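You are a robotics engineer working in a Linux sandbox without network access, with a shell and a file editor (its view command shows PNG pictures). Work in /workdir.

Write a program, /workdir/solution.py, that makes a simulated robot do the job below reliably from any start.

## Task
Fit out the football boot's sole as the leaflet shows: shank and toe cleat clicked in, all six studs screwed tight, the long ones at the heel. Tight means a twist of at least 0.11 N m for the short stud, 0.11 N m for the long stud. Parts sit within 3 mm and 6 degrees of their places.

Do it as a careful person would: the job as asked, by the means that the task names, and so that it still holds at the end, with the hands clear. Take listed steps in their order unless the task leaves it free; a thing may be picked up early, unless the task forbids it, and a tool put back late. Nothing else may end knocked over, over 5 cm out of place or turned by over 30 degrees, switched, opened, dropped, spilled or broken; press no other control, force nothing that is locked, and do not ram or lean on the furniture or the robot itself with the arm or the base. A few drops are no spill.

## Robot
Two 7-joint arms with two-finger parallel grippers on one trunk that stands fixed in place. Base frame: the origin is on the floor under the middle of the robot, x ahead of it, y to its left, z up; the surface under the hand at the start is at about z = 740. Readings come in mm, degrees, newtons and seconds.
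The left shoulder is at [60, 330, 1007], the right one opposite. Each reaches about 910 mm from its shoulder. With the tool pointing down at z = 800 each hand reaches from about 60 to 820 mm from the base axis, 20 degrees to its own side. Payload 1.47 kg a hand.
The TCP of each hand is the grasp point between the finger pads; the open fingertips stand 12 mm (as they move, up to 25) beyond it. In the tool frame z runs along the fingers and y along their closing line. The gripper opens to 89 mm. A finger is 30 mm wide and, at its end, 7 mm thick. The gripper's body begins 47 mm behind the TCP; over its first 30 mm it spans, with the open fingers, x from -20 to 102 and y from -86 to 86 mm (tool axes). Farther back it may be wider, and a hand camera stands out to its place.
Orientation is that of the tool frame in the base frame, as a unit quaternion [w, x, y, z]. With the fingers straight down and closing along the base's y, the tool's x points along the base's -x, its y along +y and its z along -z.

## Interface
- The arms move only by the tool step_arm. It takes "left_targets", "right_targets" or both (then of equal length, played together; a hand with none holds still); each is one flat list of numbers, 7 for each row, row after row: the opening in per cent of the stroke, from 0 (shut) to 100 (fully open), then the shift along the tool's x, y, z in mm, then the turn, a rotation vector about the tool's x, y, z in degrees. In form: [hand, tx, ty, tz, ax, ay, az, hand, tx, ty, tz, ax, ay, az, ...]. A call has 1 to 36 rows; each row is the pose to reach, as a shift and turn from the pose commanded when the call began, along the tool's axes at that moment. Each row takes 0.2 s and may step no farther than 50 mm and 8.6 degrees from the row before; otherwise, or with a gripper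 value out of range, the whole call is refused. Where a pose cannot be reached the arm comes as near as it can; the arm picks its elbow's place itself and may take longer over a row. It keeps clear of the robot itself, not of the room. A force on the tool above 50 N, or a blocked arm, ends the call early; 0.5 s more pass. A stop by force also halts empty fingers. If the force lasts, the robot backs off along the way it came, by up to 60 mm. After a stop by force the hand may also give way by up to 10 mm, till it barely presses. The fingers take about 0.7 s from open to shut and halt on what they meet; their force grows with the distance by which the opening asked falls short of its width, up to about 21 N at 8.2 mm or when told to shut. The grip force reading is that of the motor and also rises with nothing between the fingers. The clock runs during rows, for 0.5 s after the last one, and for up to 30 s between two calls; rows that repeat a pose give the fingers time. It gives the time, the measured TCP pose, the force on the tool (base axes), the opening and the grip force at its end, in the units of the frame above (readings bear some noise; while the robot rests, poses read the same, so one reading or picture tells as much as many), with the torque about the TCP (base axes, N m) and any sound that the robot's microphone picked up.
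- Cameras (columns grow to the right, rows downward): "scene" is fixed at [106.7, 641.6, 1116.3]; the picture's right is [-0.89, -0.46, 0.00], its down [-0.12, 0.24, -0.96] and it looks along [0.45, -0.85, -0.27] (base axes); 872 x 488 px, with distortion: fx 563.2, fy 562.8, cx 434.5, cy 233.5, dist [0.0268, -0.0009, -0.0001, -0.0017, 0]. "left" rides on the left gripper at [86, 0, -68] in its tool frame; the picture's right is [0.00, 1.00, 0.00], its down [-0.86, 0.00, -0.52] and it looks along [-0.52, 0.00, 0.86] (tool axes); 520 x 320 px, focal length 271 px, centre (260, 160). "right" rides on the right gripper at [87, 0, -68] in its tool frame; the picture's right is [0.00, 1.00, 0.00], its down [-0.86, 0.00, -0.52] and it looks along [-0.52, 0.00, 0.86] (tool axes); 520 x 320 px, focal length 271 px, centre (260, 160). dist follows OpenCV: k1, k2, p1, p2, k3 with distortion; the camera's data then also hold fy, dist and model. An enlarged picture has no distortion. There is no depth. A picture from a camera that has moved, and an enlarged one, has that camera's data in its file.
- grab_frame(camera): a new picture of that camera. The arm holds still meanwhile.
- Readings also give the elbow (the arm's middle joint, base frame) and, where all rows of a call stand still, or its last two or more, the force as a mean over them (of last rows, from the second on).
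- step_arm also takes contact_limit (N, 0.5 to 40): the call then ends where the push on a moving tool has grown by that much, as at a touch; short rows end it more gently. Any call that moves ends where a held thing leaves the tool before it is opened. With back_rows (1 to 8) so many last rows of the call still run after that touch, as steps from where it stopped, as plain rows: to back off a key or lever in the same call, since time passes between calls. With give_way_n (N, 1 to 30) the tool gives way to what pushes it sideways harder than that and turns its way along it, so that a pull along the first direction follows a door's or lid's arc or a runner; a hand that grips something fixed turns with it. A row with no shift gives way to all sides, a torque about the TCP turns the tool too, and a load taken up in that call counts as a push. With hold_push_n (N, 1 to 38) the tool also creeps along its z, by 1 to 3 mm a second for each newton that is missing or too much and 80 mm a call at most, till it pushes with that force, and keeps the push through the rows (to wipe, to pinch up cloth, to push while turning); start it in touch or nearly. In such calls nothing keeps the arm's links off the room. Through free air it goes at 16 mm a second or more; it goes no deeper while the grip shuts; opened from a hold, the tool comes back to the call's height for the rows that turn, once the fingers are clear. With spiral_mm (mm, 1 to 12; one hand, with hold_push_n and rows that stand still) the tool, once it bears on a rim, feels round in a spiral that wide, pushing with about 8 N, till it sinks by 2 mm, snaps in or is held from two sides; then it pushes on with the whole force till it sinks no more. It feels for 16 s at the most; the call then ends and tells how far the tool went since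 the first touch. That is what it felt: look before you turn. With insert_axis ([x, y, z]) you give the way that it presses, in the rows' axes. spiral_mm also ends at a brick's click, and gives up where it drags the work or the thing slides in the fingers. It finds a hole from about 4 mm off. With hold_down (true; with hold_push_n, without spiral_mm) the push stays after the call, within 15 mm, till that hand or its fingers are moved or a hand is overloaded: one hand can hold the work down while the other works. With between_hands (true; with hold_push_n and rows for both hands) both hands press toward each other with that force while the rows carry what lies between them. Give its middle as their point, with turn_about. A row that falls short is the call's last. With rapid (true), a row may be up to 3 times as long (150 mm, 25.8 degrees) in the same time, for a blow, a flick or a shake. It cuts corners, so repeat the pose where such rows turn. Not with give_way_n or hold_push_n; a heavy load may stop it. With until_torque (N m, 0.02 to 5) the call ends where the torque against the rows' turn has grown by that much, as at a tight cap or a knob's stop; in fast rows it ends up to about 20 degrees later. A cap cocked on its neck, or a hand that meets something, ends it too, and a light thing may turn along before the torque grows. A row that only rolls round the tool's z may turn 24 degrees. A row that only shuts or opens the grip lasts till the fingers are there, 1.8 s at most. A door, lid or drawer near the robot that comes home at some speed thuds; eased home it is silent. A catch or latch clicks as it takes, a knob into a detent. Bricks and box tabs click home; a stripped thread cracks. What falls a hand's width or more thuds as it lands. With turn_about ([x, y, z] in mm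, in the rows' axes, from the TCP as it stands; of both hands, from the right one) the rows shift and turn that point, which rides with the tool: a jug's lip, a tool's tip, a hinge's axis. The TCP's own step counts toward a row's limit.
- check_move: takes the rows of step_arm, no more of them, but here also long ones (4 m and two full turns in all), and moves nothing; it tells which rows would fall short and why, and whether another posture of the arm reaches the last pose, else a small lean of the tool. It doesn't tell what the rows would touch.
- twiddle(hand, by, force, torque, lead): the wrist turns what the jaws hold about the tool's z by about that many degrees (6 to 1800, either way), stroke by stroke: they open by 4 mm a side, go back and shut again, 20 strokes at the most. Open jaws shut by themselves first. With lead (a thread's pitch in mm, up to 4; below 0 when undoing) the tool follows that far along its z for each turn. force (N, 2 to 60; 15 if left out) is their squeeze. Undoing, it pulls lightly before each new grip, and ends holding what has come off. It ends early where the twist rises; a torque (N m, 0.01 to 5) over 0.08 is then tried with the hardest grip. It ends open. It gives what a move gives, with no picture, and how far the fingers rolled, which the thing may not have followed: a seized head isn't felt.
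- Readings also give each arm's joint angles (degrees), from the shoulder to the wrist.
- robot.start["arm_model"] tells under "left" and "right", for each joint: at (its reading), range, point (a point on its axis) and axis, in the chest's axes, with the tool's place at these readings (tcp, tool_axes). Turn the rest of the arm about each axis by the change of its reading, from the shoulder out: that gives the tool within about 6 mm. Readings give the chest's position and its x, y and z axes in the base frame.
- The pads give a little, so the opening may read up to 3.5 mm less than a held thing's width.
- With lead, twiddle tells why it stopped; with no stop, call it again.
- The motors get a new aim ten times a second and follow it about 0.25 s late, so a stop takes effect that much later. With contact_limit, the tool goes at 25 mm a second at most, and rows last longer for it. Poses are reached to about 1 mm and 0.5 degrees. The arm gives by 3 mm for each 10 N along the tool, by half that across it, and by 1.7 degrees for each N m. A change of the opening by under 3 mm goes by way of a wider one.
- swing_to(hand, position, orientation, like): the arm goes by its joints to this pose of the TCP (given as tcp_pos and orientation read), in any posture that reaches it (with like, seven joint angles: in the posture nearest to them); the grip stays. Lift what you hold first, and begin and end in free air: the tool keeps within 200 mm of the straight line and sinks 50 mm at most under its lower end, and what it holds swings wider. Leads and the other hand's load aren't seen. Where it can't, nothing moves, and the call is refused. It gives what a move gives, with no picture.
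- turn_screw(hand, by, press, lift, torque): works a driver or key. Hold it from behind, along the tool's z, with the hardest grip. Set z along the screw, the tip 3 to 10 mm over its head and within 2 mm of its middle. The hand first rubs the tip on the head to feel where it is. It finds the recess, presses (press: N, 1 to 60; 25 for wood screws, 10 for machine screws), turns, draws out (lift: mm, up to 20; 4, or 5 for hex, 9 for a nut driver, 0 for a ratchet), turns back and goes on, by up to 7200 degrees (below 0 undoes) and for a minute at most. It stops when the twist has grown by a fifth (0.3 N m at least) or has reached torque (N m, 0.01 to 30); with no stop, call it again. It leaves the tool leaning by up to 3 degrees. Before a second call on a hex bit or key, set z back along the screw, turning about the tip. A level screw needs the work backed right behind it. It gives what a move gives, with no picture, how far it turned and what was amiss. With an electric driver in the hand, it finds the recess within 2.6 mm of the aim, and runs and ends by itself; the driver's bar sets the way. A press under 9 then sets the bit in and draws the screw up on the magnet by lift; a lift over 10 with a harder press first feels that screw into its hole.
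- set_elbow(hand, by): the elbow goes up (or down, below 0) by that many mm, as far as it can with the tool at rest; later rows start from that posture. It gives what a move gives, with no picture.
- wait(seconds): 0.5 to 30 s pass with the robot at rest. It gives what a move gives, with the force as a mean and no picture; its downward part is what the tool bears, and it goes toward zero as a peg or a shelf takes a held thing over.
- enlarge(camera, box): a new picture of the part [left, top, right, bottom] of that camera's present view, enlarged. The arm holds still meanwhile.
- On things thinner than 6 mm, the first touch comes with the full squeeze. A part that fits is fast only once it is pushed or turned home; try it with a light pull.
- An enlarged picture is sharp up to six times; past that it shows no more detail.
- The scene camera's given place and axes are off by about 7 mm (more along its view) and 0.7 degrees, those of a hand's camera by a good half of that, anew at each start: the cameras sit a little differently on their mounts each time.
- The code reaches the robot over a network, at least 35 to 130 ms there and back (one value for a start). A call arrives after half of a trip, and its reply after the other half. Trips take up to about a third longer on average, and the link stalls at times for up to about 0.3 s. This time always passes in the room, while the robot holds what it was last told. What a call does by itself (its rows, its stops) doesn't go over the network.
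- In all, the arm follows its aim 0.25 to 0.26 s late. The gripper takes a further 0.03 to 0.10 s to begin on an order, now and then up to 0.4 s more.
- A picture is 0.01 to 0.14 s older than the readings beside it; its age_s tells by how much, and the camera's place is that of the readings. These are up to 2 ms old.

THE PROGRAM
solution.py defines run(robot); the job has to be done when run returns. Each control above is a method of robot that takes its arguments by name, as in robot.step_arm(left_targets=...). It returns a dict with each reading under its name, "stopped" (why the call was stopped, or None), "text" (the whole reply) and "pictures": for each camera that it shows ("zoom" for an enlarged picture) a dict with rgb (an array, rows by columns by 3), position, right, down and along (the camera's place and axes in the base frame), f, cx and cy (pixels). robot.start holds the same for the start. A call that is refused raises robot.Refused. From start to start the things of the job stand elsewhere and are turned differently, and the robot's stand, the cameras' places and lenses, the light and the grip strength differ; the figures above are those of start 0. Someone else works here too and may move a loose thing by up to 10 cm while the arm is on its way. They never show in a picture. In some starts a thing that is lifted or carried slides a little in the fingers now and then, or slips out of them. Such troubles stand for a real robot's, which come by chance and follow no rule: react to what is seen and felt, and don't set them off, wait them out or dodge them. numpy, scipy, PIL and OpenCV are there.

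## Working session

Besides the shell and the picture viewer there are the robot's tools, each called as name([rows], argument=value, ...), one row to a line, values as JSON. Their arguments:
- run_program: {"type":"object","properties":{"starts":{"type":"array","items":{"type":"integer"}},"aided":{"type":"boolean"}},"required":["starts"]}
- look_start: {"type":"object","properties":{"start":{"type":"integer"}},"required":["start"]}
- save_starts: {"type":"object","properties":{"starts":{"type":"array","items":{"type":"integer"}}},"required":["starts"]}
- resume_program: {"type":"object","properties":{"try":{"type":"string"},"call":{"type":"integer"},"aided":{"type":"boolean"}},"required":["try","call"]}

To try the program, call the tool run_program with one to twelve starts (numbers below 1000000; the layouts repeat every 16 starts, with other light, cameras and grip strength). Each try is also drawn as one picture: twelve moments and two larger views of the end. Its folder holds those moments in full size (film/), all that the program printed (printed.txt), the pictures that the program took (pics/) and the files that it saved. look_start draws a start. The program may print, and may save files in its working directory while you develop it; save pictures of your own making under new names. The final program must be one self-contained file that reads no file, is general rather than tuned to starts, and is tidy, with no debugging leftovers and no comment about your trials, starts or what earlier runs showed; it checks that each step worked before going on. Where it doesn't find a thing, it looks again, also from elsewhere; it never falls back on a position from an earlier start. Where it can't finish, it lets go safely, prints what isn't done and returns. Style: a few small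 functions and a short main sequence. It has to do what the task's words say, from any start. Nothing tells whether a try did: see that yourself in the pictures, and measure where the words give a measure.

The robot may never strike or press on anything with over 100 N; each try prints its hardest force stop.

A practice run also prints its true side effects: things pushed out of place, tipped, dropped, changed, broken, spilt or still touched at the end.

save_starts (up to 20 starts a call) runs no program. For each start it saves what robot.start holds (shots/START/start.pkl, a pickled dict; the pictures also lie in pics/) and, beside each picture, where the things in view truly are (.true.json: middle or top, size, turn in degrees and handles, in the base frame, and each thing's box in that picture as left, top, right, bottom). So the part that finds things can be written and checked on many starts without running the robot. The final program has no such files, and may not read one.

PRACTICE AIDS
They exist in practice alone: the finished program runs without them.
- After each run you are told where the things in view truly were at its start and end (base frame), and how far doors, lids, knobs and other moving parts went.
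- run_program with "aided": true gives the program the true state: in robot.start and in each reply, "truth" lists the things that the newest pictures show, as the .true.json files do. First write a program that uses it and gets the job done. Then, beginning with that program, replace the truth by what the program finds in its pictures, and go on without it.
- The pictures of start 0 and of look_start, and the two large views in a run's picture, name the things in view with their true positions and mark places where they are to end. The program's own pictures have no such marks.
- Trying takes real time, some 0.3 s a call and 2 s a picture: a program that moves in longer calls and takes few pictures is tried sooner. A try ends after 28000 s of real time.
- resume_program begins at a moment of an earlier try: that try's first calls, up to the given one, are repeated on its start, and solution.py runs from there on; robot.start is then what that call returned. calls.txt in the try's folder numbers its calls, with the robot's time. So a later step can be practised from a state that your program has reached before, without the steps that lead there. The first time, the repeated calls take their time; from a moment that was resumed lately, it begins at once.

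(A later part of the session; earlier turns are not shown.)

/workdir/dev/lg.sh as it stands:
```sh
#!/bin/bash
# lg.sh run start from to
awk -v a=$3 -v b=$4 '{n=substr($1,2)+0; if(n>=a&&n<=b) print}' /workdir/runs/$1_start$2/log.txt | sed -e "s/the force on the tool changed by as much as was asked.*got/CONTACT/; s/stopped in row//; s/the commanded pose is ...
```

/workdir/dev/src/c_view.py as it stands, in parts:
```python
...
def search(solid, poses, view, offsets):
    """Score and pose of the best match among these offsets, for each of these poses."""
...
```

```bash
cd /workdir; python3 dev/sm.py 024 | cut -c1-200
```

```text
== 125: done 11/11, [902 2685s] DO
    95 put_in FAILED: the shank did not go in
    295 on sole short stud False score 0.31 off [5.5 2.4 0. ] yaw 14.3 | true [547.0, -198.0, 750.0] y-172 t0
    368 spiral [-0.6  0.3 -1.2] 942s]     right step_arm {'hold_push_n': 10, 'spiral_mm': 4} [521.5, -
    437 stopped in row 1 (left hand): the held thing left the tool; the commanded pose is now the measured one']
    437 carry FAILED: the left arm was stopped: stopped in row 1 (left hand): the held thing left the tool; the commanded pose is now the 
    442 on sole short stud False score 0.37 off [5.2 4.6 0. ] yaw 49.7 | true [469.0, -95.0, 885.0] y48 t0
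    499 spiral [-0.5  0.3 -0.8] 1369s]     left step_arm {'hold_push_n': 10, 'spiral_mm': 4} [462.8, -
    677 on sole long stud False score 0.21 off [ 2.8 -5.3  0. ] yaw 44.0 | true [322.0, -309.0, 748.0] y100 t90
    873 spiral [ 0.   0.8 -1.4] 2520s]     left step_arm {'hold_push_n': 10, 'spiral_mm': 4} [522.3, 4
== 126: done 11/11, [652 2129s] DO
    245 on sole short stud False score 0.33 off [6.  1.4 0. ] yaw 12.2 | true [461.0, -277.0, 750.0] y-55 t0
    395 spiral [-0.3  0.2 -1.7] 1066s]     left step_arm {'hold_push_n': 10, 'spiral_mm': 4} [522.5, -
    473 spiral [-0.5  0.  -1.5] 1371s]     right step_arm {'hold_push_n': 10, 'spiral_mm': 4} [567.2, 
    524 on sole long stud False score 0.27 off [6.2 4.1 0. ] yaw 43.4 | true [345.0, -216.0, 749.0] y35 t105
== 129: done 11/11, [667 2170s] DO
    237 on sole short stud False score 0.42 off [ 3.9 -6.2  0. ] yaw -6.0 | true [300.0, -87.0, 749.0] y142 t116
    512 on sole long stud False score 0.21 off [ 2.9 -4.1  0. ] yaw 39.4 | true [232.0, -100.0, 748.0] y-145 t90
    543 spiral [ 0.6  1.6 -3.5] 1691s]     right step_arm {'hold_push_n': 10, 'spiral_mm': 4} [425.4, 
    620 spiral [ 1.  -1.6 -4. ] 1957s]     right step_arm {'hold_push_n': 10, 'spiral_mm': 4} [474.1, 
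    649 tighten FAILED: the fingers lost the long stud
== 131: done 11/11, [954 2884s] DO
    137 spiral [ 0.7  1.  -0.3] 266s]     left step_arm {'hold_push_n': 10, 'spiral_mm': 4} [517.7, -1
    185 stopped in row 1 (left hand): the held thing left the tool; the commanded pose is now the measured one']
    185 carry FAILED: the left arm was stopped: stopped in row 1 (left hand): the held thing left the tool; the commanded pose is now the 
    190 on sole forefoot rail False score 0.17 off [-0.5  0.9  0. ] yaw -5.6 | true [518.0, -20.0, 877.0] y-90 t0
    248 stopped in row 14 (left hand): the held thing left the tool; the commanded pose is now the measured one']
    248 carry FAILED: the left arm was stopped: stopped in row 14 (left hand): the held thing left the tool; the commanded pose is now the
    255 on sole heel bridge False score 0.19 off [ 0.4 -0.2  0. ] yaw 1.1 | true [411.0, 150.0, 744.0] y-52 t0
    315 on sole short stud False score 0.31 off [5.7 3.6 0. ] yaw 23.5 | true [474.0, -126.0, 749.0] y-141 t116
    455 pick_up FAILED: the fingers met something over the short stud
    460 on sole short stud False score 0.30 off [ 4.9 -2.7  0. ] yaw 44.7 | true [469.0, -45.0, 885.0] y-74 t0
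    504 pick_up FAILED: the fingers met something over the short stud
    509 on sole short stud False score 0.31 off [ 5.3 -3.   0. ] yaw 43.8 | true [469.0, -45.0, 885.0] y-74 t0
    524 pick_up FAILED: the fingers met something over the short stud
    530 on sole short stud False score 0.31 off [ 5.4 -3.4  0. ] yaw 41.6 | true [469.0, -45.0, 885.0] y-74 t0
    ... 16
== 136: done 11/11, [568 1912s] DO
    234 on sole short stud False score 0.39 off [ 3.7 -6.   0. ] yaw -1.8 | true [541.0, 38.0, 749.0] y-5 t38
    408 spiral [-0.7 -0.5 -1.9] 1197s]     right step_arm {'hold_push_n': 10, 'spiral_mm': 4} [456.2, 
    463 on sole long stud False score 0.31 off [ 8.1 -5.3  0. ] yaw 30.5 | true [249.0, -122.0, 750.0] y-53 t38
    542 spiral [ 0.  -0.3 -1.2] 1752s]     left step_arm {'hold_push_n': 10, 'spiral_mm': 4} [472.6, 1
== 138: done 11/11, [687 2200s] DO
    192 on sole heel bridge False score 0.20 off [ 3.  -0.7  0. ] yaw 1.3 | true [331.0, 293.0, 744.0] y-88 t0
    437 spiral [ 1.2 -0.9 -2.8] 1160s]     left step_arm {'hold_push_n': 10, 'spiral_mm': 4} [427.3, 4
    561 on sole long stud False score 0.20 off [ 3.5 -4.3  0. ] yaw 46.1 | true [605.0, -111.0, 748.0] y-127 t90
== 139: done 11/11, [662 2216s] DO
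    250 on sole short stud False score 0.31 off [5.1 3.8 0. ] yaw 14.9 | true [657.0, -128.0, 750.0] y-92 t0
    324 spiral [ 0.   0.6 -0.8] 880s]     right step_arm {'hold_push_n': 10, 'spiral_mm': 4} [616.1, -
    528 on sole long stud False score 0.21 off [ 2.6 -4.4  0. ] yaw 51.4 | true [541.0, -225.0, 762.0] y-22 t0
    633 spiral [-0.8  0.1 -1.2] 2050s]     left step_arm {'hold_push_n': 10, 'spiral_mm': 4} [619.1, 9
== 140: done 11/11, [663 2152s] DO
    128 pick_up FAILED: the forefoot rail did not come up
    133 on sole forefoot rail False score 0.18 off [ 1.  -0.9  0. ] yaw 1.8 | true [624.0, 152.0, 744.0] y-151 t0
    249 on sole short stud False score 0.41 off [ 4.4 -5.3  0. ] yaw 55.6 | true [415.0, -46.0, 750.0] y-8 t0
    375 spiral [-0.1 -0.5 -1.3] 1044s]     left step_arm {'hold_push_n': 10, 'spiral_mm': 4} [474.0, 5
    504 on sole long stud False score 0.20 off [ 2.8 -4.4  0. ] yaw 50.1 | true [325.0, -160.0, 749.0] y92 t105
== 142: done 11/11, [607 2024s] DO
    209 spiral [-0.6  0.1 -5.1]  it sank and bears again, or is held from two sides; the commanded pos
    238 on sole short stud False score 0.30 off [6.2 2.2 0. ] yaw 24.1 | true [461.0, -277.0, 750.0] y-55 t0
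    477 on sole long stud False score 0.18 off [3.2 4.6 0. ] yaw 61.8 | true [338.0, -221.0, 749.0] y17 t105
== 143: done 11/11, [701 2236s] DO
    91 heard: pop']
    235 on sole short stud False score 0.34 off [6.4 2.9 0. ] yaw 16.4 | true [440.0, -182.0, 748.0] y-7 t90
    476  short stud score 0.43 slide [-0.1 0. -3.8] pitch 0.7 gap 19.6 used True expected [468.6 -47.8 912.1] y-60 t0 | true [468, -48, 916.0] y52 t3
    476 put_in FAILED: the short stud has moved too far in the fingers
    493 on sole short stud False score 0.38 off [4.2 3.7 0. ] yaw -4.0 | true [468.0, -95.0, 885.0] y133 t0
    574 on sole long stud False score 0.27 off [ 5.7 -5.   0. ] yaw -3.5 | true [439.0, -321.0, 762.0] y-5 t0
== 148: done 8/11, [584 1616s] do
    245 on sole short stud False score 0.32 off [7.1 2.7 0. ] yaw 24.4 | true [491.0, -216.0, 748.0] y102 t90
    409 stopped in row 17 (right hand): the held thing left the tool; the commanded pose is now the measured one']
    409 carry FAILED: the right arm was stopped: stopped in row 17 (right hand): the held thing left the tool; the commanded pose is now t
    410 heard: thud']
    414 on sole short stud False score 0.38 off [5.2 3.6 0. ] yaw 45.9 | true [518.0, -145.0, 885.0] y-76 t0
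== 150: done 11/11, [635 2090s] DO
    150 pick_up FAILED: the forefoot rail did not come up
    155 on sole forefoot rail False score 0.18 off [ 1.5 -0.9  0. ] yaw 0.6 | true [467.0, 29.0, 877.0] y90 t0
    246 on sole short stud False score 0.41 off [ 4.7 -5.4  0. ] yaw -3.5 | true [353.0, 13.0, 750.0] y127 t0
    449 spiral [ 0.1  0.4 -2.4] 1310s]     right step_arm {'hold_push_n': 10, 'spiral_mm': 4} [473.4, 
    503 on sole long stud False score 0.22 off [ 4.3 -4.4  0. ] yaw 58.2 | true [266.0, -23.0, 748.0] y-127 t90
    606 spiral [-1.2 -0.7 -1.6] 1920s]     right step_arm {'hold_push_n': 10, 'spiral_mm': 4} [471.6, 
```

```bash
cd /workdir; dev/lg.sh 024 148 395 470 260; ls runs/024_start148 | grep -v -E '^(v|id|sole|hand)[0-9]' ; awk '$1>395 && $1<430' runs/024_start148/joints.txt
```

```text
[398 1212s] identify [ 491. -216.1 748.5] -> short stud 0.57/2 [ 490.9 -216.7 748.5] y-77 t90 | true [491, -216, 748] y102 t90 1s
[398 1212s] plan short stud at [ 490.9 -216.7 748.5] y-77 t90 right cost 10.3 tilt 30->30 roll [-55. 38. -41.]->[ 2. 62. 2.] side -4 depth 2.0 w 20.2/34 to [ 313.2 -120.9 748.5] y60 t90 11s
[407 1236s] picked gap 20.2 of 20.2
[409 1242s] right {} [393, -157.7, 898.9] F [-0.5, 1.3, 0.3] gap 0.1 ['heard: thud', ' 17 (right hand): the held thing left the tool; ']
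[409 1242s] carry FAILED: the right arm was stopped: 17 (right hand): the held thing left the tool; 
[410 1243s] right {} [394.3, -155.9, 960.5] F [-0.2, -0.3, 0.2] gap 0.1 ['heard: thud']
[414 1250s] on sole short stud False score 0.38 off [5.2 3.6 0. ] yaw 45.9 | true [518, -145, 885] y-76 t0
[415 1250s] identify ['short stud'] [517.6 -96.9 889.2] -> none best 0.49 | true [518, -145, 885] y-76 t0 5s
[423 1267s] identify ['short stud'] [ 700. -288.9 748.1] -> none best 0.24 | true [518, -145, 885] y-76 t0 1s
[424 1267s] identify ['short stud'] [ 503. -238.8 748.1] -> none best 0.36 | true [518, -145, 885] y-76 t0 1s
[431 1284s] identify ['short stud'] [517.8 -29. 881.1] -> none best 0.31 | true [469, -97, 885] y-77 t0 4s
[432 1284s] identify ['short stud'] [ 502.7 -241.3 748.1] -> none best 0.20 | true [518, -145, 885] y-76 t0 1s
[435 1292s] identify ['short stud'] [ 468.2 -253.2 748.1] -> none best 0.20 | true [469, -145, 885] y105 t0 2s
[444 1311s] identify ['short stud'] [ 485.2 -409.8 748.1] -> none best 0.20 | true [469, -145, 885] y105 t0 2s
[455 1331s] identify ['short stud'] [473.7 -33.6 881.1] -> none best 0.30 | true [469, -97, 885] y-77 t0 4s
[456 1331s] identify ['short stud'] [ 501. -241.4 748.1] -> none best 0.22 | true [518, -145, 885] y-76 t0 2s
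[463 1351s] identify ['short stud'] [ 506.3 -243. 748.1] -> none best 0.26 | true [518, -145, 885] y-76 t0 2s
[469 1364s] identify ['short stud'] [514.6 -37.3 881.1] -> none best 0.30 | true [469, -97, 885] y-77 t0 5s
[470 1364s] identify ['short stud'] [ 500. -248.7 748.1] -> none best 0.25 | true [518, -145, 885] y-76 t0 4s
bare.png
boot35.pkl
calls.txt
film.png
joints.txt
log.txt
printed.txt
solution.py
397 right [ 489.6 -223.4  830.7] tilt 30 [  3.   8.   0. 135.  46.  44.  60.] [ 152. -324. 1289.]
399 right [ 490.3 -224.3  830.8] tilt 30 [  3.   8.   0. 134.  45.  45.  60.] [ 154. -328. 1288.]
411 right [ 485.7 -531.1 1049.5] tilt 0 [ -8.  -2. -17. 105.  -0.  76.   0.] [ 101. -352. 1301.]
413 right [ 508.1 -100.7  972.5] tilt 0 [ 17.   6.  10. 109.  -1.  65.   1.] [ 139. -293. 1293.]
416 right [ 451.8 -127.7  974.8] tilt 0 [ 17.  -6.  10. 122.   1.  64.  -1.] [  79. -316. 1304.]
418 right [ 486.5 -529.  1049.6] tilt 0 [ -9.  -2. -16. 105.  -0.  76.   0.] [ 100. -350. 1302.]
421 left [299.4 -77.5 974.8] tilt 0 [  40.    0.   19.  115.   -0.   64. -123.] [  86.  284. 1300.]
426 left [ 484.4  529.5 1049.4] tilt 0 [-14.  -2. -11. 106.  -0.  76.   0.] [  95.  350. 1303.]
429 right [297.8 -68.9 974.7] tilt 0 [  46.  -23.    2.  138.    1.   65. -122.] [  12. -376. 1300.]
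```

```bash
cd /workdir; dev/lg.sh 024 143 80 100 260; echo; dev/lg.sh 024 125 80 125 260
```

```text
[80 163s] picked gap 15.7 of 15.5
[85 172s] in hand shank score 0.65 slide [-0.9 -0. 1.1] pitch -0.5 gap 15.7 used False expected [444.5 -6.9 903.6] y90 t0 | true [445, -7, 901] y90 t0
[90 181s] left {'contact_limit': 10} [444.9, -8, 902.9] F [0.3, 0.1, 0.5] gap 15.7 ['heard: snap', " 19 (left hand): CONTACT"]
[90 181s] lowered, off [-0.1 -0. 0.1]
[91 182s] left {} [444.8, -8, 902.9] F [1.1, -0.1, -0.6] gap 19.6 ['heard: pop']
[93 184s] on sole shank True score 0.79 off [ 0.1 -0.1 0. ] yaw 0.0 | true [445, -8, 879] y90 t0
[93 184s] DONE shank real 410
[93 184s] plan toe cleat at [599.8 1.9 749.1] y70 t0 right cost 1.3 tilt 0->0 roll [ 0. 50. 39.]->[ -0. 51. -28.] side -0 depth 3.0 w 11.7/26 to [ 441.1 -127.1 882.1] y-0 t0 0s
[98 194s] identify [599.8 1.9 749.1] -> toe cleat 0.74/1 [600.1 2.1 749.1] y70 t0 | true [600, 3, 747] y-20 t0 1s
[98 194s] plan toe cleat at [600.1 2.1 749.1] y70 t0 right cost 0.8 tilt 0->0 roll [ 0. 50. 39.]->[ -0. 51. -28.] side 0 depth 3.0 w 11.7/26 to [ 441.1 -127.1 882.1] y-0 t0 0s

[83 182s] picked gap 16.4 of 15.5
[87 189s] in hand shank score 0.72 slide [-0.7 -0. 0.2] pitch -0.1 gap 16.4 used False expected [493.8 -6.3 905.1] y90 t0 | true [494, -6, 902] y90 t1
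[92 197s] left {'contact_limit': 10} [495.1, -4.4, 903.6] F [0, 0.2, 1.2] gap 16.4 [" 19 (left hand): CONTACT"]
[92 197s] lowered, off [ 0.3 -0.1 1. ]
[93 205s] left {'hold_push_n': 14, 'spiral_mm': 4} [493.8, -3.8, 903.8] F [1.1, -0.4, 0.7] gap 16.4 [' [-1.4, 0.2, 0.4]', ' 3 (left hand): SANK; ']
[95 208s] put_in FAILED: the shank did not go in
[99 216s] on sole shank True score 0.71 off [-1.1 -0.2 0. ] yaw -0.6 | true [495, -8, 880] y89 t0
[99 216s] plan shank at [494.8 -7.8 881.9] y90 t0 right cost 1.4 tilt 0->0 roll [ 0. 57. 53.]->[ 0. 57. 54.] side 0 depth 3.0 w 15.5/30 to [494.8 -7.8 881.9] y90 t0 0s
[101 218s] identify [494.8 -7.8 881.9] -> shank 0.82/0 [494.6 -7.4 884.2] y90 t1 | true [495, -8, 880] y89 t0 3s
[101 218s] plan shank at [494.6 -7.4 884.2] y90 t1 right cost 1.0 tilt 1->0 roll [-1. 58. 54.]->[ 0. 57. 54.] side -0 depth 3.0 w 15.5/30 to [494.8 -7.8 881.9] y90 t0 0s
[110 234s] picked gap 15.8 of 15.5
[114 238s] in hand shank score 0.67 slide [-1.3 -0. 1.9] pitch -1.4 gap 15.8 used False expected [494.8 -7.6 904.7] y90 t0 | true [495, -8, 901] y91 t1
[119 246s] right {'contact_limit': 10} [494.9, -7.8, 905.4] F [0.5, 0.3, 1.2] gap 15.8 ['heard: snap', " 18 (right hand): CONTACT"]
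[119 246s] lowered, off [0.1 0.5 0.8]
[122 249s] on sole shank True score 0.81 off [ 0.3 -0.4 0. ] yaw 0.0 | true [495, -8, 879] y90 t0
[122 249s] DONE shank real 503
[122 249s] plan toe cleat at [560.4 184.8 749.4] y164 t0 left cost 2.1 tilt 0->0 roll [ 0. 37. 0.]->[ 0. 66. 47.] side -0 depth 3.0 w 11.7/26 to [ 491.4 -127.1 882.4] y-180 t0 0s
```

```bash
cd /workdir; grep -ho "heard: [^']*" runs/0{17,19,20,23,24}_*/log.txt | sort | uniq -c; grep -n "pop" runs/0{13,14,15,16,17,18,19,20,23,24}_*/log.txt | cut -c1-260; python3 - <<'P'
import glob,re
for f in sorted(glob.glob('/workdir/runs/0*/log.txt')):
    if int(f.split('/')[-2][:3])<17: continue
    seg=[]
    for l in open(f):
        seg.append(l)
        if 'DONE' in l:
            if 'shank' in l or 'cleat' in l:
                n=sum('snap' in s for s in seg); sp=sum('spiral' in s for s in seg)
                if n!=1 or sp: print(f.split('/')[-2], l.strip(), 'snaps',n,'spirals',sp)
            seg=[]
P
```

```text
     10 heard: pop
    128 heard: snap
      8 heard: thud
      1 heard: thud, thud
runs/016_start13/log.txt:130:[414 1214s]     right step_arm {'contact_limit': 6} [508.5, -47.3, 910.7] F [-0.9, -0.6, 0.9] gap 19.9 ['heard: pop', "stopped in row 12 (right hand): the force on the tool changed by as much as was asked; the commanded pose now li
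runs/017_start11/log.txt:69:[208 386s]     left step_arm {} [594.7, 86.5, 902.6] F [-0.2, 0.2, 0.5] gap 26.2 ['heard: pop']
runs/017_start11/log.txt:76:[220 405s]     left step_arm {'contact_limit': 15} [594.4, 42.1, 916.1] F [0.5, -0.7, -0.8] gap 16.0 ['heard: pop']
runs/017_start19/log.txt:68:[217 434s]     left step_arm {} [494.6, 87.5, 900.9] F [0.6, 0.5, -0.1] gap 26.2 ['heard: pop']
runs/017_start27/log.txt:139:[438 1254s]     right twiddle {'hand': 'right', 'by': 540, 'lead': 0.8, 'torque': 0.15} [617.6, 3.6, 910.0] F [0.3, 0.1, -0.4] gap 16.9 ['heard: pop', 'fingers rolled: 530.0', 'strokes: 5', 'stopped: it has come off its thread and 
runs/017_start32/log.txt:123:[399 1100s]     right twiddle {'hand': 'right', 'by': 540, 'lead': 0.8, 'torque': 0.15} [617.8, -97.1, 909.2] F [-0.5, 1.2, -0.2] gap 17.2 ['heard: pop', 'fingers rolled: 350.0', 'strokes: 4', 'stopped: it has come off its thread a
runs/020_start113/log.txt:91:[267 458s]     left step_arm {} [462.6, 135.3, 901.0] F [0.9, 0.1, 0.7] gap 25.5 ['heard: pop']
runs/020_start113/log.txt:98:[279 478s]     left step_arm {'contact_limit': 15} [445.0, 93.0, 916.2] F [-0.2, -0.5, -1.0] gap 16.1 ['heard: pop']
runs/023_start137/log.txt:151:[461 1371s]     left step_arm {'hold_push_n': 10, 'spiral_mm': 4} [552.1, -28.2, 902.1] F [1.3, -6.5, 7.9] gap 19.2 ['the left tool went since the first touch: [-8.7, 5.0, -2.2]', 'heard: pop']
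runs/023_start137/log.txt:181:[558 1730s]     right step_arm {} [544.8, -8.0, 905.3] F [0.2, 0.2, 0.2] gap 16.2 ['heard: pop']
runs/024_start143/log.txt:26:[91 182s]     left step_arm {} [444.8, -8.0, 902.9] F [1.1, -0.1, -0.6] gap 19.6 ['heard: pop']
017_start11 [232 420s] DONE shank real 770 snaps 2 spirals 0
017_start13 [119 239s] DONE toe cleat real 546 snaps 1 spirals 1
017_start22 [116 212s] DONE toe cleat real 475 snaps 1 spirals 1
017_start24 [135 256s] DONE shank real 537 snaps 0 spirals 1
017_start24 [160 294s] DONE toe cleat real 585 snaps 1 spirals 1
017_start27 [93 187s] DONE shank real 448 snaps 1 spirals 1
017_start3 [91 176s] DONE shank real 411 snaps 1 spirals 1
017_start3 [116 213s] DONE toe cleat real 459 snaps 1 spirals 1
017_start32 [99 211s] DONE shank real 477 snaps 0 spirals 1
017_start32 [451 1284s] DONE shank real 1600 snaps 1 spirals 1
019_start100 [125 242s] DONE toe cleat real 451 snaps 1 spirals 1
019_start101 [98 208s] DONE shank real 503 snaps 1 spirals 1
019_start101 [125 247s] DONE toe cleat real 544 snaps 1 spirals 1
019_start103 [123 274s] DONE toe cleat real 557 snaps 1 spirals 1
019_start105 [98 194s] DONE shank real 458 snaps 1 spirals 1
019_start105 [150 281s] DONE toe cleat real 548 snaps 1 spirals 1
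019_start107 [94 186s] DONE shank real 430 snaps 1 spirals 1
019_start109 [119 234s] DONE toe cleat real 492 snaps 1 spirals 1
019_start110 [125 232s] DONE toe cleat real 453 snaps 1 spirals 1
020_start113 [165 289s] DONE toe cleat real 473 snaps 1 spirals 1
020_start113 [293 496s] DONE shank real 706 snaps 2 spirals 1
020_start120 [115 212s] DONE shank real 396 snaps 1 spirals 1
020_start122 [118 219s] DONE toe cleat real 398 snaps 1 spirals 1
020_start124 [229 430s] DONE toe cleat real 745 snaps 1 spirals 1
020_start125 [96 189s] DONE shank real 407 snaps 0 spirals 1
023_start128 [98 210s] DONE shank real 462 snaps 1 spirals 1
023_start128 [126 259s] DONE toe cleat real 520 snaps 1 spirals 1
023_start129 [136 245s] DONE toe cleat real 504 snaps 1 spirals 1
023_start130 [144 271s] DONE toe cleat real 575 snaps 1 spirals 1
023_start133 [122 258s] DONE toe cleat real 583 snaps 1 spirals 1
023_start134 [113 222s] DONE shank real 525 snaps 1 spirals 1
023_start135 [125 304s] DONE toe cleat real 684 snaps 1 spirals 1
023_start137 [148 298s] DONE toe cleat real 638 snaps 1 spirals 2
024_start125 [122 249s] DONE shank real 503 snaps 1 spirals 1
024_start138 [119 228s] DONE toe cleat real 476 snaps 1 spirals 1
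024_start148 [131 273s] DONE toe cleat real 530 snaps 1 spirals 1
```

```bash
cd /workdir; dev/lg.sh 024 129 610 670 240; echo; dev/lg.sh 024 131 440 580 230
```

```text
[614 1932s] in hand long stud score 0.58 slide [-0.5 -0. 1.1] pitch 2.2 gap 19.5 used False expected [464.6 136.7 912.4] y-150 t0 | true [465, 137, 914] y149 t1
[619 1940s] right {'contact_limit': 6} [473.1, 123.2, 909] F [0, -0.4, 0.8] gap 19.5 [" 17 (right hand): CONTACT"]
[619 1940s] lowered, off [-0. 0.4 0.9]
[620 1957s] right {spiral} [474.1, 121.5, 904.7] F [-7.2, -8.1, 13.3] gap 16.9 [' [1, -1.6, -4]']
[627 1965s] on sole long stud True score 0.74 off [0.2 0.1 0. ] yaw 60.4 | true [465, 136, 891] y120 t0
[633 2002s] right twiddle {'by': 540} [465, 135.9, 912.3] F [-0.8, -0.5, 0.3] gap 26.0 ['fingers rolled: 540.0', 'strokes: 4']
[638 2043s] right twiddle {'by': 540} [465.5, 135.9, 911.1] F [0.8, 0, 0] gap 26.0 ['fingers rolled: 540.0', 'strokes: 4']
[643 2083s] right twiddle {'by': 540} [465.3, 135.7, 909.9] F [-0.4, -0.1, 0.5] gap 26.0 ['fingers rolled: 540.0', 'strokes: 4']
[648 2125s] right twiddle {'by': 540} [464.8, 136.3, 923.2] F [-0.5, -0.7, 0.7] gap 0.1 ['fingers rolled: 317.0', 'strokes: 3', 'stopped: the grip shut on nothing']
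[649 2126s] tighten FAILED: the fingers lost the long stud
[654 2136s] on sole long stud True score 0.66 off [-0.4 -0. 0. ] yaw 56.2 | true [465, 136, 887] y56 t0
[660 2153s] left twiddle {'by': 540} [465, 136.3, 910.9] F [-0.1, 0.9, 0.3] gap 25.9 ['fingers rolled: 2.0', 'strokes: 2', 'stopped: TORQUE']
[665 2168s] left twiddle {'by': 540} [464.1, 136.8, 909.7] F [-0.1, 0.2, 0.2] gap 25.9 ['fingers rolled: 2.0', 'strokes: 2', 'stopped: TORQUE']
[667 2170s] on sole long stud True score 0.68 off [-0.4 0. 0. ] yaw 41.5 | true [465, 136, 887] y41 t0
[667 2170s] DONE long stud real 3508

[440 1141s] right {'contact_limit': 3} [315.7, -121.3, 770.4] F [-0.5, -0.3, 0.1] gap 19.8 [" 14 (right hand): CONTACT"]
[440 1141s] lowered, off [ 0.2 -1.8 0.2]
[443 1145s] identify [ 313.2 -120.8 748.3] -> short stud 0.45/0 [ 314.1 -123. 748.3] y-149 t90 | true [314, -123, 748] y31 t90 1s
[446 1149s] hunt True
[446 1149s] plan short stud at [ 314.1 -123. 748.3] y-149 t90 right cost 14.4 tilt 10->39 roll [21. 28. 53.]->[ 52. 47. -160.] side 8 depth 3.0 w 19.4/33 to [ 353.2 -200.8 748.5] y30 t41 8s
[449 1162s] identify [ 314.1 -123. 748.3] -> short stud 0.60/1 [ 313.5 -123.1 748.3] y-148 t90 | true [314, -123, 748] y31 t90 1s
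[449 1162s] plan short stud at [ 313.5 -123.1 748.3] y-148 t90 right cost 13.6 tilt 10->39 roll [21. 28. 54.]->[-42. 52. 159.] side 8 depth 3.0 w 19.4/33 to [ 353.2 -200.8 748.5] y-150 t41 8s
[455 1178s] right {'contact_limit': 4} [306, -113.8, 766.9] F [0.3, 1, 0.7] gap 33.8 [" 10 (right hand): CONTACT"]
[455 1178s] pick_up FAILED: the fingers met something over the short stud
[460 1189s] on sole short stud False score 0.30 off [ 4.9 -2.7 0. ] yaw 44.7 | true [469, -45, 885] y-74 t0
[461 1189s] identify ['short stud'] [468.6 3.2 888.9] -> none best 0.46 | true [469, -45, 885] y-74 t0 5s
[464 1197s] identify ['short stud'] [ 314.6 -132.7 747.8] -> none best 0.38 | true [314, -123, 748] y31 t90 1s
[465 1197s] identify [ 468.3 -126.4 747.8] -> short stud 0.48/0 [ 473.4 -125.6 749.1] y-179 t117 | true [474, -126, 749] y-141 t116 1s
[466 1197s] identify ['short stud'] [ 467.5 -149.6 747.8] -> none best 0.32 | true [474, -126, 749] y-141 t116 3s
[466 1197s] hunt True
[466 1197s] plan short stud at [ 473.4 -125.6 749.1] y-179 t117 right cost 6.9 tilt 30->30 roll [-63. 34. -43.]->[ 9. 62. 10.] side -8 depth 3.0 w 19.4/33 to [ 333.2 -120.8 749.1] y-30 t117 12s
[471 1224s] identify [ 473.4 -125.6 749.1] -> short stud 0.53/1 [ 474.6 -125.9 749.1] y-178 t117 | true [474, -126, 749] y-141 t116 3s
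[471 1224s] plan short stud at [ 474.6 -125.9 749.1] y-178 t117 right cost 5.8 tilt 30->30 roll [-63. 34. -43.]->[ 9. 62. 10.] side -8 depth 3.0 w 19.4/33 to [ 333.2 -120.8 749.1] y-30 t117 11s
[480 1250s] picked gap 19.4 of 19.4
[489 1265s] right {'contact_limit': 3} [333.6, -119.8, 781.1] F [0.9, 0.1, 0.1] gap 19.4 [" 4 (right hand): CONTACT"]
[489 1265s] lowered, off [-1. -1.4 9.7]
[492 1268s] identify [ 333.2 -120.8 749.1] -> short stud 0.51/0 [ 333.6 -121. 749.1] y-47 t117 | true [334, -121, 749] y-12 t116 1s
[495 1273s] hunt True
[495 1273s] plan short stud at [ 333.6 -121. 749.1] y-47 t117 right cost 5.0 tilt 0->32 roll [ 0. 23. 5.]->[ 4. 70. 5.] side -8 depth 3.0 w 19.4/33 to [313.2 -40.8 748.6] y-30 t85 2s
[498 1277s] identify [ 333.6 -121. 749.1] -> short stud 0.43/1 [ 333.7 -121. 749.1] y-48 t117 | true [334, -121, 749] y-12 t116 1s
[498 1277s] plan short stud at [ 333.7 -121. 749.1] y-48 t117 right cost 4.5 tilt 0->32 roll [ 0. 23. 4.]->[ 4. 70. 5.] side -8 depth 3.0 w 19.4/33 to [313.2 -40.8 748.6] y-30 t85 1s
[504 1287s] right {'contact_limit': 4} [327.5, -127.5, 781.1] F [0, 1.5, 0.5] gap 33.6 [" 7 (right hand): CONTACT"]
[504 1287s] pick_up FAILED: the fingers met something over the short stud
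[509 1296s] on sole short stud False score 0.31 off [ 5.3 -3. 0. ] yaw 43.8 | true [469, -45, 885] y-74 t0
[510 1296s] identify ['short stud'] [468.6 3.2 888.9] -> none best 0.46 | true [469, -45, 885] y-74 t0 5s
[513 1303s] identify ['short stud'] [ 315.1 -123.3 747.8] -> none best 0.41 | true [313, -122, 748] y36 t90 1s
[514 1303s] identify [ 336.5 -126.6 747.8] -> short stud 0.46/0 [ 332.6 -121.1 749.1] y-49 t117 | true [334, -121, 749] y-12 t116 1s
[515 1303s] identify ['short stud'] [ 467.4 -150.6 747.8] -> none best 0.21 | true [334, -121, 749] y-12 t116 2s
[515 1303s] hunt True
[515 1303s] plan short stud at [ 332.6 -121.1 749.1] y-49 t117 left cost 6.6 tilt 10->22 roll [-15. 42. -64.]->[ 51. 28. -123.] side 4 depth 3.0 w 19.4/33 to [313.2 -40.8 748.6] y-30 t85 1s
[518 1314s] identify [ 332.6 -121.1 749.1] -> short stud 0.55/1 [ 334.2 -121.3 749.1] y-48 t117 | true [334, -121, 749] y-12 t116 1s
[518 1314s] plan short stud at [ 334.2 -121.3 749.1] y-48 t117 left cost 6.1 tilt 10->22 roll [-15. 42. -63.]->[ 51. 28. -123.] side 4 depth 3.0 w 19.4/33 to [313.2 -40.8 748.6] y-30 t85 1s
[524 1324s] left {'contact_limit': 4} [329.5, -127.6, 783.8] F [1.1, 0.5, 1.2] gap 34.3 [" 6 (left hand): CONTACT"]
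[524 1324s] pick_up FAILED: the fingers met something over the short stud
[530 1336s] on sole short stud False score 0.31 off [ 5.4 -3.4 0. ] yaw 41.6 | true [469, -45, 885] y-74 t0
[531 1336s] identify ['short stud'] [468.6 3.2 888.9] -> none best 0.50 | true [469, -45, 885] y-74 t0 6s
[534 1344s] identify [ 314.7 -123.7 747.8] -> short stud 0.42/0 [ 311.2 -121.6 748.3] y-143 t90 | true [313, -123, 748] y36 t90 2s
[535 1344s] identify [ 336.3 -126.9 747.8] -> short stud 0.47/0 [ 332.1 -120.2 749.1] y-50 t117 | true [334, -121, 749] y-12 t116 2s
[535 1344s] hunt True
[535 1344s] plan short stud at [ 332.1 -120.2 749.1] y-50 t117 left cost 11.6 tilt 10->22 roll [-15. 41. 115.]->[ 4. 54. 6.] side 11 depth 3.0 w 19.4/33 to [393.2 259.2 754.6] y-90 t85 3s
[538 1355s] identify [ 332.1 -120.2 749.1] -> short stud 0.45/1 [ 333.6 -121.3 749.1] y-49 t117 | true [334, -121, 749] y-12 t116 2s
[538 1355s] plan short stud at [ 333.6 -121.3 749.1] y-49 t117 left cost 11.0 tilt 10->22 roll [-15. 41. 115.]->[ 4. 54. 6.] side 11 depth 3.0 w 19.4/33 to [393.2 259.2 754.6] y-90 t85 3s
[547 1372s] picked gap 19.6 of 19.4
[556 1389s] left {'contact_limit': 3} [412.9, 259, 769.1] F [-0.4, -0.6, -1.1] gap 19.6 [" 15 (left hand): CONTACT"]
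[556 1389s] lowered, off [ 0.3 -0.2 -1.5]
[559 1392s] identify [393.2 259.2 754.6] -> short stud 0.46/0 [379.9 257.6 749.2] y46 t180 | true [380, 258, 750] y-14 t180 2s
[559 1392s] plan short stud at [379.9 257.6 749.2] y46 t180 left cost 9.9 tilt 10->58 roll [ -8. 36. -20.]->[ 36. 82. -159.] side 11 depth 3.0 w 19.4/33 to [473.2 259.2 749.1] y-30 t112 44s
[563 1427s] identify [379.9 257.6 749.2] -> short stud 0.52/1 [379.9 257.7 749.2] y-13 t180 | true [380, 258, 750] y-14 t180 2s
[563 1427s] plan short stud at [379.9 257.7 749.2] y-13 t180 left cost 10.4 tilt 10->58 roll [-23. 26. -60.]->[ 36. 82. -159.] side 11 depth 3.0 w 19.4/33 to [473.2 259.2 749.1] y-30 t112 34s
[567 1463s] identify [379.9 257.7 749.2] -> short stud 0.51/2 [380.3 258.1 749.2] y47 t180 | true [380, 258, 750] y-14 t180 1s
[567 1463s] plan short stud at [380.3 258.1 749.2] y47 t180 left cost 9.9 tilt 10->58 roll [ -8. 36. -20.]->[ 36. 82. -159.] side 11 depth 3.0 w 19.4/33 to [473.2 259.2 749.1] y-30 t112 25s
[571 1494s] identify [380.3 258.1 749.2] -> short stud 0.51/3 [380.3 257.5 749.2] y-13 t180 | true [380, 258, 750] y-14 t180 1s
[571 1494s] plan short stud at [380.3 257.5 749.2] y-13 t180 left cost 10.4 tilt 10->58 roll [-23. 26. -59.]->[ 36. 82. -159.] side 11 depth 3.0 w 19.4/33 to [473.2 259.2 749.1] y-30 t112 25s
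[575 1526s] identify [380.3 257.5 749.2] -> short stud 0.51/3 [380.2 257.9 749.2] y47 t180 | true [380, 258, 750] y-14 t180 1s
[575 1526s] plan short stud at [380.2 257.9 749.2] y47 t180 left cost 9.9 tilt 10->58 roll [ -7. 36. -20.]->[ 36. 82. -159.] side 11 depth 3.0 w 19.4/33 to [473.2 259.2 749.1] y-30 t112 24s
```

```bash
cd /workdir; dev/lg.sh 017 24 126 135 240; echo; dev/lg.sh 017 32 90 99 240; grep -n "snap\|pop" runs/017_start32/log.txt | cut -c1-200; echo; dev/lg.sh 020 125 88 96 240; grep -n "snap\|pop" runs/020_start125/log.txt runs/017_start24/log.txt runs/023_start137/log.txt | cut -c1-220; dev/lg.sh 023 137 540 580 200
```

```text
[126 240s] in hand shank score 0.63 slide [-0.4 0. 0.6] pitch -0.4 gap 16.0 used False expected [445.2 94.2 903.1] y90 t0 | true [445, 93, 900] y-90 t0
[131 248s] left {'contact_limit': 6} [445.2, 85.6, 905.9] F [0.6, -0.1, 0.9] gap 16.0 [" 15 (left hand): CONTACT"]
[131 248s] lowered, off [ 0.3 -1.7 2.9]
[132 253s] left {'hold_push_n': 14, 'spiral_mm': 4} [444.7, 88.4, 903.4] F [-0.2, -0.3, 0] gap 16.0 [' [-1.2, 3, -2.5]', ' 3 (left hand): SANK; ']
[135 256s] on sole shank True score 0.80 off [-0.1 0.5 0. ] yaw 0.0 | true [445, 92, 879] y-90 t0
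[135 256s] DONE shank real 537
[135 256s] plan toe cleat at [535.4 307.9 749.6] y98 t0 left cost 1.6 tilt 0->0 roll [ -0. 32. -80.]->[ 0. 56. 43.] side -0 depth 3.0 w 11.7/26 to [441.1 -27.1 882.6] y180 t0 0s

[90 191s] in hand shank score 0.65 slide [-1.4 0. 1.7] pitch -2.2 gap 16.3 used False expected [596. -57.7 906.8] y90 t0 | true [596, -58, 904] y90 t0
[95 199s] left {'contact_limit': 6} [595.2, -51.8, 904.1] F [-0.2, 0, 1.1] gap 16.3 [" 15 (left hand): CONTACT"]
[95 199s] lowered, off [0.2 0. 1.2]
[96 208s] left {'hold_push_n': 14, 'spiral_mm': 4} [594.3, -51.8, 903.2] F [0.9, -0.5, 1.1] gap 16.3 [' [-0.9, 0.1, -0.4]', ' 3 (left hand): SANK; ']
[99 211s] on sole shank True score 0.81 off [-0.4 0.5 0. ] yaw 0.1 | true [595, -58, 879] y90 t0
[99 211s] DONE shank real 477
[99 211s] plan toe cleat at [583.8 100.3 749.2] y111 t0 right cost 4.8 tilt 0->0 roll [ 0. 58. 71.]->[ -0. 58. -16.] side 4 depth 3.0 w 11.7/26 to [ 590.8 -177.3 882.2] y-0 t0 0s
33:[122 252s]     right step_arm {'contact_limit': 6} [594.7, -177.1, 904.9] F [2.3, 3.7, -1.5] gap 12.0 ['heard: snap', "stopped in row 16 (right hand): the force on the tool changed by as much as wa
68:[219 408s]     left step_arm {'contact_limit': 6} [594.7, -13.4, 902.3] F [-1.4, -2.0, 0.2] gap 20.9 ['heard: snap', "stopped in row 16 (left hand): the force on the tool changed by as much as was 
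123:[399 1100s]     right twiddle {'hand': 'right', 'by': 540, 'lead': 0.8, 'torque': 0.15} [617.8, -97.1, 909.2] F [-0.5, 1.2, -0.2] gap 17.2 ['heard: pop', 'fingers rolled: 350.0', 'strokes: 4', 'st
139:[448 1281s]     right step_arm {'hold_push_n': 14, 'spiral_mm': 4} [594.8, -58.5, 906.3] F [-1.1, -1.1, 0.6] gap 15.9 ['the right tool went since the first touch: [-1.0, 0.8, -2.0]', 'heard: snap'

[92 184s] left {'contact_limit': 6} [495.3, -4.6, 904.3] F [-0.5, 0.3, 1] gap 16.4 [" 16 (left hand): CONTACT"]
[92 184s] lowered, off [0.3 0.2 0.9]
[93 186s] left {'hold_push_n': 14, 'spiral_mm': 4} [495, -4.3, 903.4] F [-0.2, -0.1, 0.5] gap 16.4 [' [-0.3, 0.3, -0.7]', ' 3 (left hand): SANK; ']
[96 189s] on sole shank True score 0.81 off [0.1 0.2 0. ] yaw -0.4 
[96 189s] DONE shank real 407
[96 189s] plan toe cleat at [561.1 184.9 749.4] y164 t0 left cost 2.1 tilt 0->0 roll [-0. 37. -0.]->[ 0. 66. 46.] side -0 depth 3.0 w 11.7/26 to [ 490.9 -127.1 882.4] y180 t0 0s
runs/020_start125/log.txt:37:[118 223s]     left step_arm {'contact_limit': 6} [491.6, -126.9, 905.0] F [0.6, -0.2, 1.2] gap 12.1 ['heard: snap', "stopped in row 17 (left hand): the force on the tool changed by as much a
runs/017_start24/log.txt:52:[157 290s]     left step_arm {'hold_push_n': 14, 'spiral_mm': 4} [439.1, -27.0, 905.5] F [-0.1, 0.2, -0.3] gap 12.2 ['the left tool went since the first touch: [-0.5, 0.5, -0.7]', 'heard: snap
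runs/017_start24/log.txt:88:[251 430s]     left step_arm {'contact_limit': 6} [446.9, 135.9, 902.4] F [-0.8, 0.7, 1.2] gap 20.7 ['heard: snap', "stopped in row 15 (left hand): the force on the tool changed by as much as 
runs/023_start137/log.txt:24:[90 199s]     left step_arm {'contact_limit': 6} [544.9, -7.4, 904.6] F [0.0, 0.3, 0.0] gap 16.0 ['heard: snap', "stopped in row 19 (left hand): the force on the tool changed by as much as wa
runs/023_start137/log.txt:47:[145 295s]     right step_arm {'hold_push_n': 14, 'spiral_mm': 4} [539.9, -126.9, 904.0] F [0.2, 0.3, -0.5] gap 11.9 ['the right tool went since the first touch: [-0.8, 0.1, -1.7]', 'heard: s
runs/023_start137/log.txt:151:[461 1371s]     left step_arm {'hold_push_n': 10, 'spiral_mm': 4} [552.1, -28.2, 902.1] F [1.3, -6.5, 7.9] gap 19.2 ['the left tool went since the first touch: [-8.7, 5.0, -2.2]', 'heard: po
runs/023_start137/log.txt:175:[543 1682s]     right twiddle {'hand': 'right', 'by': 540, 'lead': 0.8, 'torque': 0.15} [566.5, -46.0, 909.9] F [0.1, 0.7, 2.0] gap 26.2 ['heard: snap', 'fingers rolled: 540.0', 'strokes: 5'
runs/023_start137/log.txt:181:[558 1730s]     right step_arm {} [544.8, -8.0, 905.3] F [0.2, 0.2, 0.2] gap 16.2 ['heard: pop']
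runs/023_start137/log.txt:184:[569 1746s]     right step_arm {'contact_limit': 6} [544.9, -7.7, 905.4] F [0.8, 0.8, -0.1] gap 16.2 ['heard: snap', "stopped in row 17 (right hand): the force on the tool changed by as much
[543 1682s] right twiddle {'by': 540} [566.5, -46, 909.9] F [0.1, 0.7, 2] gap 26.2 ['heard: snap', 'fingers rolled: 540.0', 'strokes: 5']
[548 1711s] right twiddle {'by': 540} [567.1, -46.5, 909.6] F [0.3, -0.1, -0.4] gap 26.1 ['fingers rolled: 271.0', 'strokes: 4', 'stopped: TORQUE']
[549 1713s] DONE short stud real 4072
[549 1713s] plan shank at [544.7 -7.7 881.7] y91 t0 right cost 1.4 tilt 0->0 roll [ 0. 60. 58.]->[ 0. 60. 57.] side -0 depth 3.0 w 15.5/30 to [544.7 -7.7 881.7] y91 t0 0s
[551 1717s] identify [544.7 -7.7 881.7] -> shank 0.81 [544.9 -7.4 883. ] y90 t0 | true [545, -8, 879] y89 t0 4s
[551 1717s] plan shank at [544.9 -7.4 883. ] y90 t0 right cost 1.0 tilt 0->0 roll [-1. 61. 57.]->[ 0. 60. 57.] side -0 depth 3.0 w 15.5/30 to [544.7 -7.7 881.7] y91 t0 0s
[558 1730s] right {} [544.8, -8, 905.3] F [0.2, 0.2, 0.2] gap 16.2 ['heard: pop']
[560 1734s] picked gap 16.2 of 15.5
[564 1737s] in hand shank score 0.65 slide [-1.2 0. 2.1] pitch -1.7 gap 16.2 used False expected [544.5 -8.3 904.5] y90 t0 | true [545, -9, 900] y90 t0
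[569 1746s] right {'contact_limit': 6} [544.9, -7.7, 905.4] F [0.8, 0.8, -0.1] gap 16.2 ['heard: snap', " 17 (right hand): CONTACT"]
[569 1746s] lowered, off [0.2 0.5 1.5]
[572 1749s] on sole shank True score 0.78 off [ 0.2 -0.4 0. ] yaw 0.5 | true [545, -8, 879] y90 t0
[572 1749s] DONE shank real 4117
[572 1749s] forced drag long stud [ 358.3 -286.3 749.7] y40 t0 right
[575 1783s] identify [ 358.3 -286.3 749.7] -> long stud 0.66 [ 357.8 -281.1 749.7] y40 t0 | true [358, -281, 752] y-81 t0 2s
[575 1783s] forced drag long stud [ 357.8 -281.1 749.7] y40 t0 right
```

```bash
cd /workdir; python3 - <<'P'
import glob,re
for f in sorted(glob.glob('/workdir/runs/02[34]*/log.txt')):
    seg=[]
    for l in open(f):
        seg.append(l)
        if 'DONE' in l:
            if 'shank' in l or 'cleat' in l:
                out=[]
                for s in seg:
                    if 'plan' in s: t=re.search(r'tilt (\S+)',s)[1]
                    if 'in hand' in s: out.append('T'+t+' '+re.search(r'slide.*?gap',s)[0][6:-4]+' '+s.strip().split(' ')[-1])
                    if 'lowered' in s: out.append(s[s.find('off')+4:].strip())
                    if 'spiral' in s: out.append('SP'+re.search(r'touch: (\[.*?\])',s)[1]+re.search(r' F \[.*?\]',s)[0])
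                    if 'snap' in s: out.append('SNAP')
                    if 'pop' in s: out.append('POP')
                print(f.split('/')[-2][:3],f.split('/')[-2][9:], l.split('DONE')[1][:5], re.sub(' +',' ',' '.join(out)))
            seg=[]
P
```

```text
023 128  shan T10->10 [-0.4 0. 0.7] pitch -0.9 t1 [ 0.8 -0.3 2.3] SP[-0.6, 0.6, -1.9] F [-0.2, -0.6, 0.0] SNAP
023 128  toe  T0->0 [ 1.8 -0. -1.8] pitch 0.6 t0 [-0.6 0.1 2.2] SP[-1.1, 0.1, -2.1] F [-1.7, 0.6, -0.7] SNAP
023 129  shan T0->0 [ 1. 0. -1.3] pitch -0.7 t2 SNAP [-0.1 0.6 -0.4]
023 129  toe  T0->0 [ 0.2 -0. -0.8] pitch 0.2 t1 [ 0.3 -0.1 2.3] SP[-0.5, 0.2, -0.8] F [-0.3, 0.3, -0.2] SNAP
023 130  shan T0->0 [-0.7 0. 0.5] pitch -0.3 t0 SNAP [ 0.2 0.1 -0.2]
023 130  toe  T10->10 [-1.7 -0. 1.1] pitch -2.5 t1 [ 0.3 -0.2 0.3] SP[-0.7, 1.1, 0.8] F [-0.5, -0.1, 1.5] T1->0 [-1. -0. 1.7] pitch -0.3 t1 SNAP [-0.7 0.3 0.2]
023 131  shan T0->0 [-1.2 -0. 1.1] pitch -1.3 t0 SNAP [0.1 0.5 0.2]
023 131  toe  T0->0 [-1.4 0. 2.1] pitch -1.5 t0 SNAP [-0.5 0.4 0.7]
023 132  shan T0->0 [-0.3 0. 2. ] pitch 0.4 t1 SNAP [-0. -0.1 2.4]
023 132  toe  T0->0 [-2.2 0. 2.2] pitch -1.5 t0 SNAP [-0.6 0.2 -0.2]
023 133  shan T0->0 [-0.1 0. 0.4] pitch -0.9 t1 SNAP [0.2 0.8 0.3]
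023 133  toe  T10->10 [ 0.1 0. -0.1] pitch -1.1 t0 [-0.3 0.3 2. ] SP[-0.4, 0.1, -0.7] F [-0.6, -0.5, 0.2] SNAP
023 134  shan T0->0 [-0.5 -0. 0.6] pitch -0.7 t1 [-0.7 -0.4 2.2] SP[0.8, 0.6, -2.0] F [0.9, 1.2, 0.3] SNAP
023 134  toe  T0->0 [-0.7 0. 1.1] pitch -1.4 t1 SNAP [-0.8 0.1 0.1]
023 135  shan T0->0 [-0.4 0. 0.6] pitch -1.4 t0 SNAP [0.1 0.2 0. ]
023 135  toe  T20->20 [-0.7 0. 0.8] pitch -1.6 t1 [-0.5 0. 1.6] SP[-0.4, 0.1, -0.8] F [-0.7, 0.9, -0.1] SNAP
023 137  shan T0->0 [-0.4 -0. 0.5] pitch -0.7 t1 SNAP [0.2 0.4 0.1]
023 137  toe  T20->20 [-0.9 0. 0.9] pitch -1.1 t1 [-0.7 -0.2 0.9] SP[-1.3, -0.4, 0.2] F [-0.4, -0.2, -0.3] T1->0 [-0.3 -0. 0.7] pitch 0.5 t3 [-1.2 0.2 2. ] SP[-0.8, 0.1, -1.7] F [0.2, 0.3, -0.5] SNAP
023 137  shan POP T0->0 [-1.2 0. 2.1] pitch -1.7 t0 SNAP [0.2 0.5 1.5]
023 140  shan T0->0 [-0.1 0. 0.3] pitch -0.6 t0 SNAP [0.2 0.6 0.3]
023 140  toe  T0->0 [-1.1 0. 0.6] pitch -0.7 t0 SNAP [-0.7 0.5 -0.1]
023 141  shan T10->10 [-0.9 0. 1. ] pitch -1.7 t0 SNAP [ 0.1 0.1 -0.1]
023 141  toe  T0->0 [-1.9 0. 1.8] pitch -1.4 t0 SNAP [-0.8 0.6 0.2]
023 142  shan T0->0 [-1.8 0. 2. ] pitch -1.4 t1 SNAP [0.2 0.2 0. ]
023 142  toe  T0->0 [-1.1 -0. 1.1] pitch -0.8 t0 SNAP [-0.8 -0. 0.2]
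024 125  shan T10->10 [-0.7 -0. 0.2] pitch -0.1 t1 [ 0.3 -0.1 1. ] SP[-1.4, 0.2, 0.4] F [1.1, -0.4, 0.7] T1->0 [-1.3 -0. 1.9] pitch -1.4 t1 SNAP [0.1 0.5 0.8]
024 125  toe  T0->0 [-2.5 -0. 1.5] pitch -1.3 t1 SNAP [-0.3 0.2 -0.3]
024 126  shan T0->0 [-0.4 0. 0.3] pitch -0.2 t0 SNAP [-0.2 0.2 -0.1]
024 126  toe  T0->0 [-1. -0. 1.3] pitch -1.2 t0 SNAP [-0.1 -0.1 0.2]
024 129  shan T0->0 [-0.5 -0. 0.2] pitch -0.3 t0 SNAP [ 0.1 0.5 -0.1]
024 129  toe  T0->0 [-2.2 0. 1.4] pitch -1.2 t1 SNAP [0.1 0.4 0. ]
024 131  shan T0->0 [-0. 0. 0.2] pitch -0.0 t1 SNAP [ 0.3 0.5 -0.1]
024 131  toe  T0->0 [-1.3 0. 1.4] pitch -1.3 t1 SNAP [-1.1 -0. 0.1]
024 136  shan T0->0 [-0.2 -0. 1. ] pitch -1.1 t0 SNAP [-0.1 1. 0.5]
024 136  toe  T0->0 [-1.9 0. 1.7] pitch -0.9 t0 SNAP [-0.7 0.5 0.3]
024 138  shan T0->0 [-0.3 0. 0.4] pitch -0.6 t0 SNAP [0. 0.5 0.1]
024 138  toe  T0->0 [-0.5 0. 0.9] pitch -1.0 t0 [-0. -0. 2.] SP[-0.7, 0.4, -1.9] F [-0.7, -1.0, -0.2] SNAP
024 139  shan T0->0 [-0.9 0. 0.8] pitch -1.1 t1 SNAP [0.1 0.2 0.1]
024 139  toe  T10->10 [-1.5 0. 3. ] pitch -2.0 t0 SNAP [-0.5 0.5 1.6]
024 140  shan T0->0 [-0.1 -0. 0.2] pitch -0.2 t0 SNAP [0.2 0.5 0.3]
024 140  toe  T0->0 [-0.3 0. -0. ] pitch 0.4 t2 SNAP [-1.1 0.7 -0.1]
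024 142  shan T0->0 [-1.8 -0. 1.2] pitch -1.0 t1 SNAP [-0.1 0.2 -0.2]
024 142  toe  T0->0 [-0.4 0. 0.4] pitch -0.2 t1 SNAP [-0.6 0.1 0.1]
024 143  shan T0->0 [-0.9 -0. 1.1] pitch -0.5 t0 SNAP [-0.1 -0. 0.1] POP
024 143  toe  T0->0 [-1.4 0. 0.9] pitch -1.1 t1 SNAP [-0.5 0.3 -0.2]
024 148  shan T0->0 [-0.4 -0. -0.2] pitch 0.1 t0 SNAP [-0.1 -0. 0.1]
024 148  toe  T0->0 [0.3 0. 0. ] pitch -0.8 t1 [-0.6 0.3 2. ] SP[-0.8, -0.3, -1.8] F [-0.2, 0.1, -0.5] SNAP
024 150  shan T0->0 [-0.2 0. 1.9] pitch -0.2 t1 SNAP [0.1 0.4 1.9]
024 150  toe  T0->0 [-1.8 0. 3.1] pitch -1.1 t0 SNAP [-0.8 0. 1.7]
```

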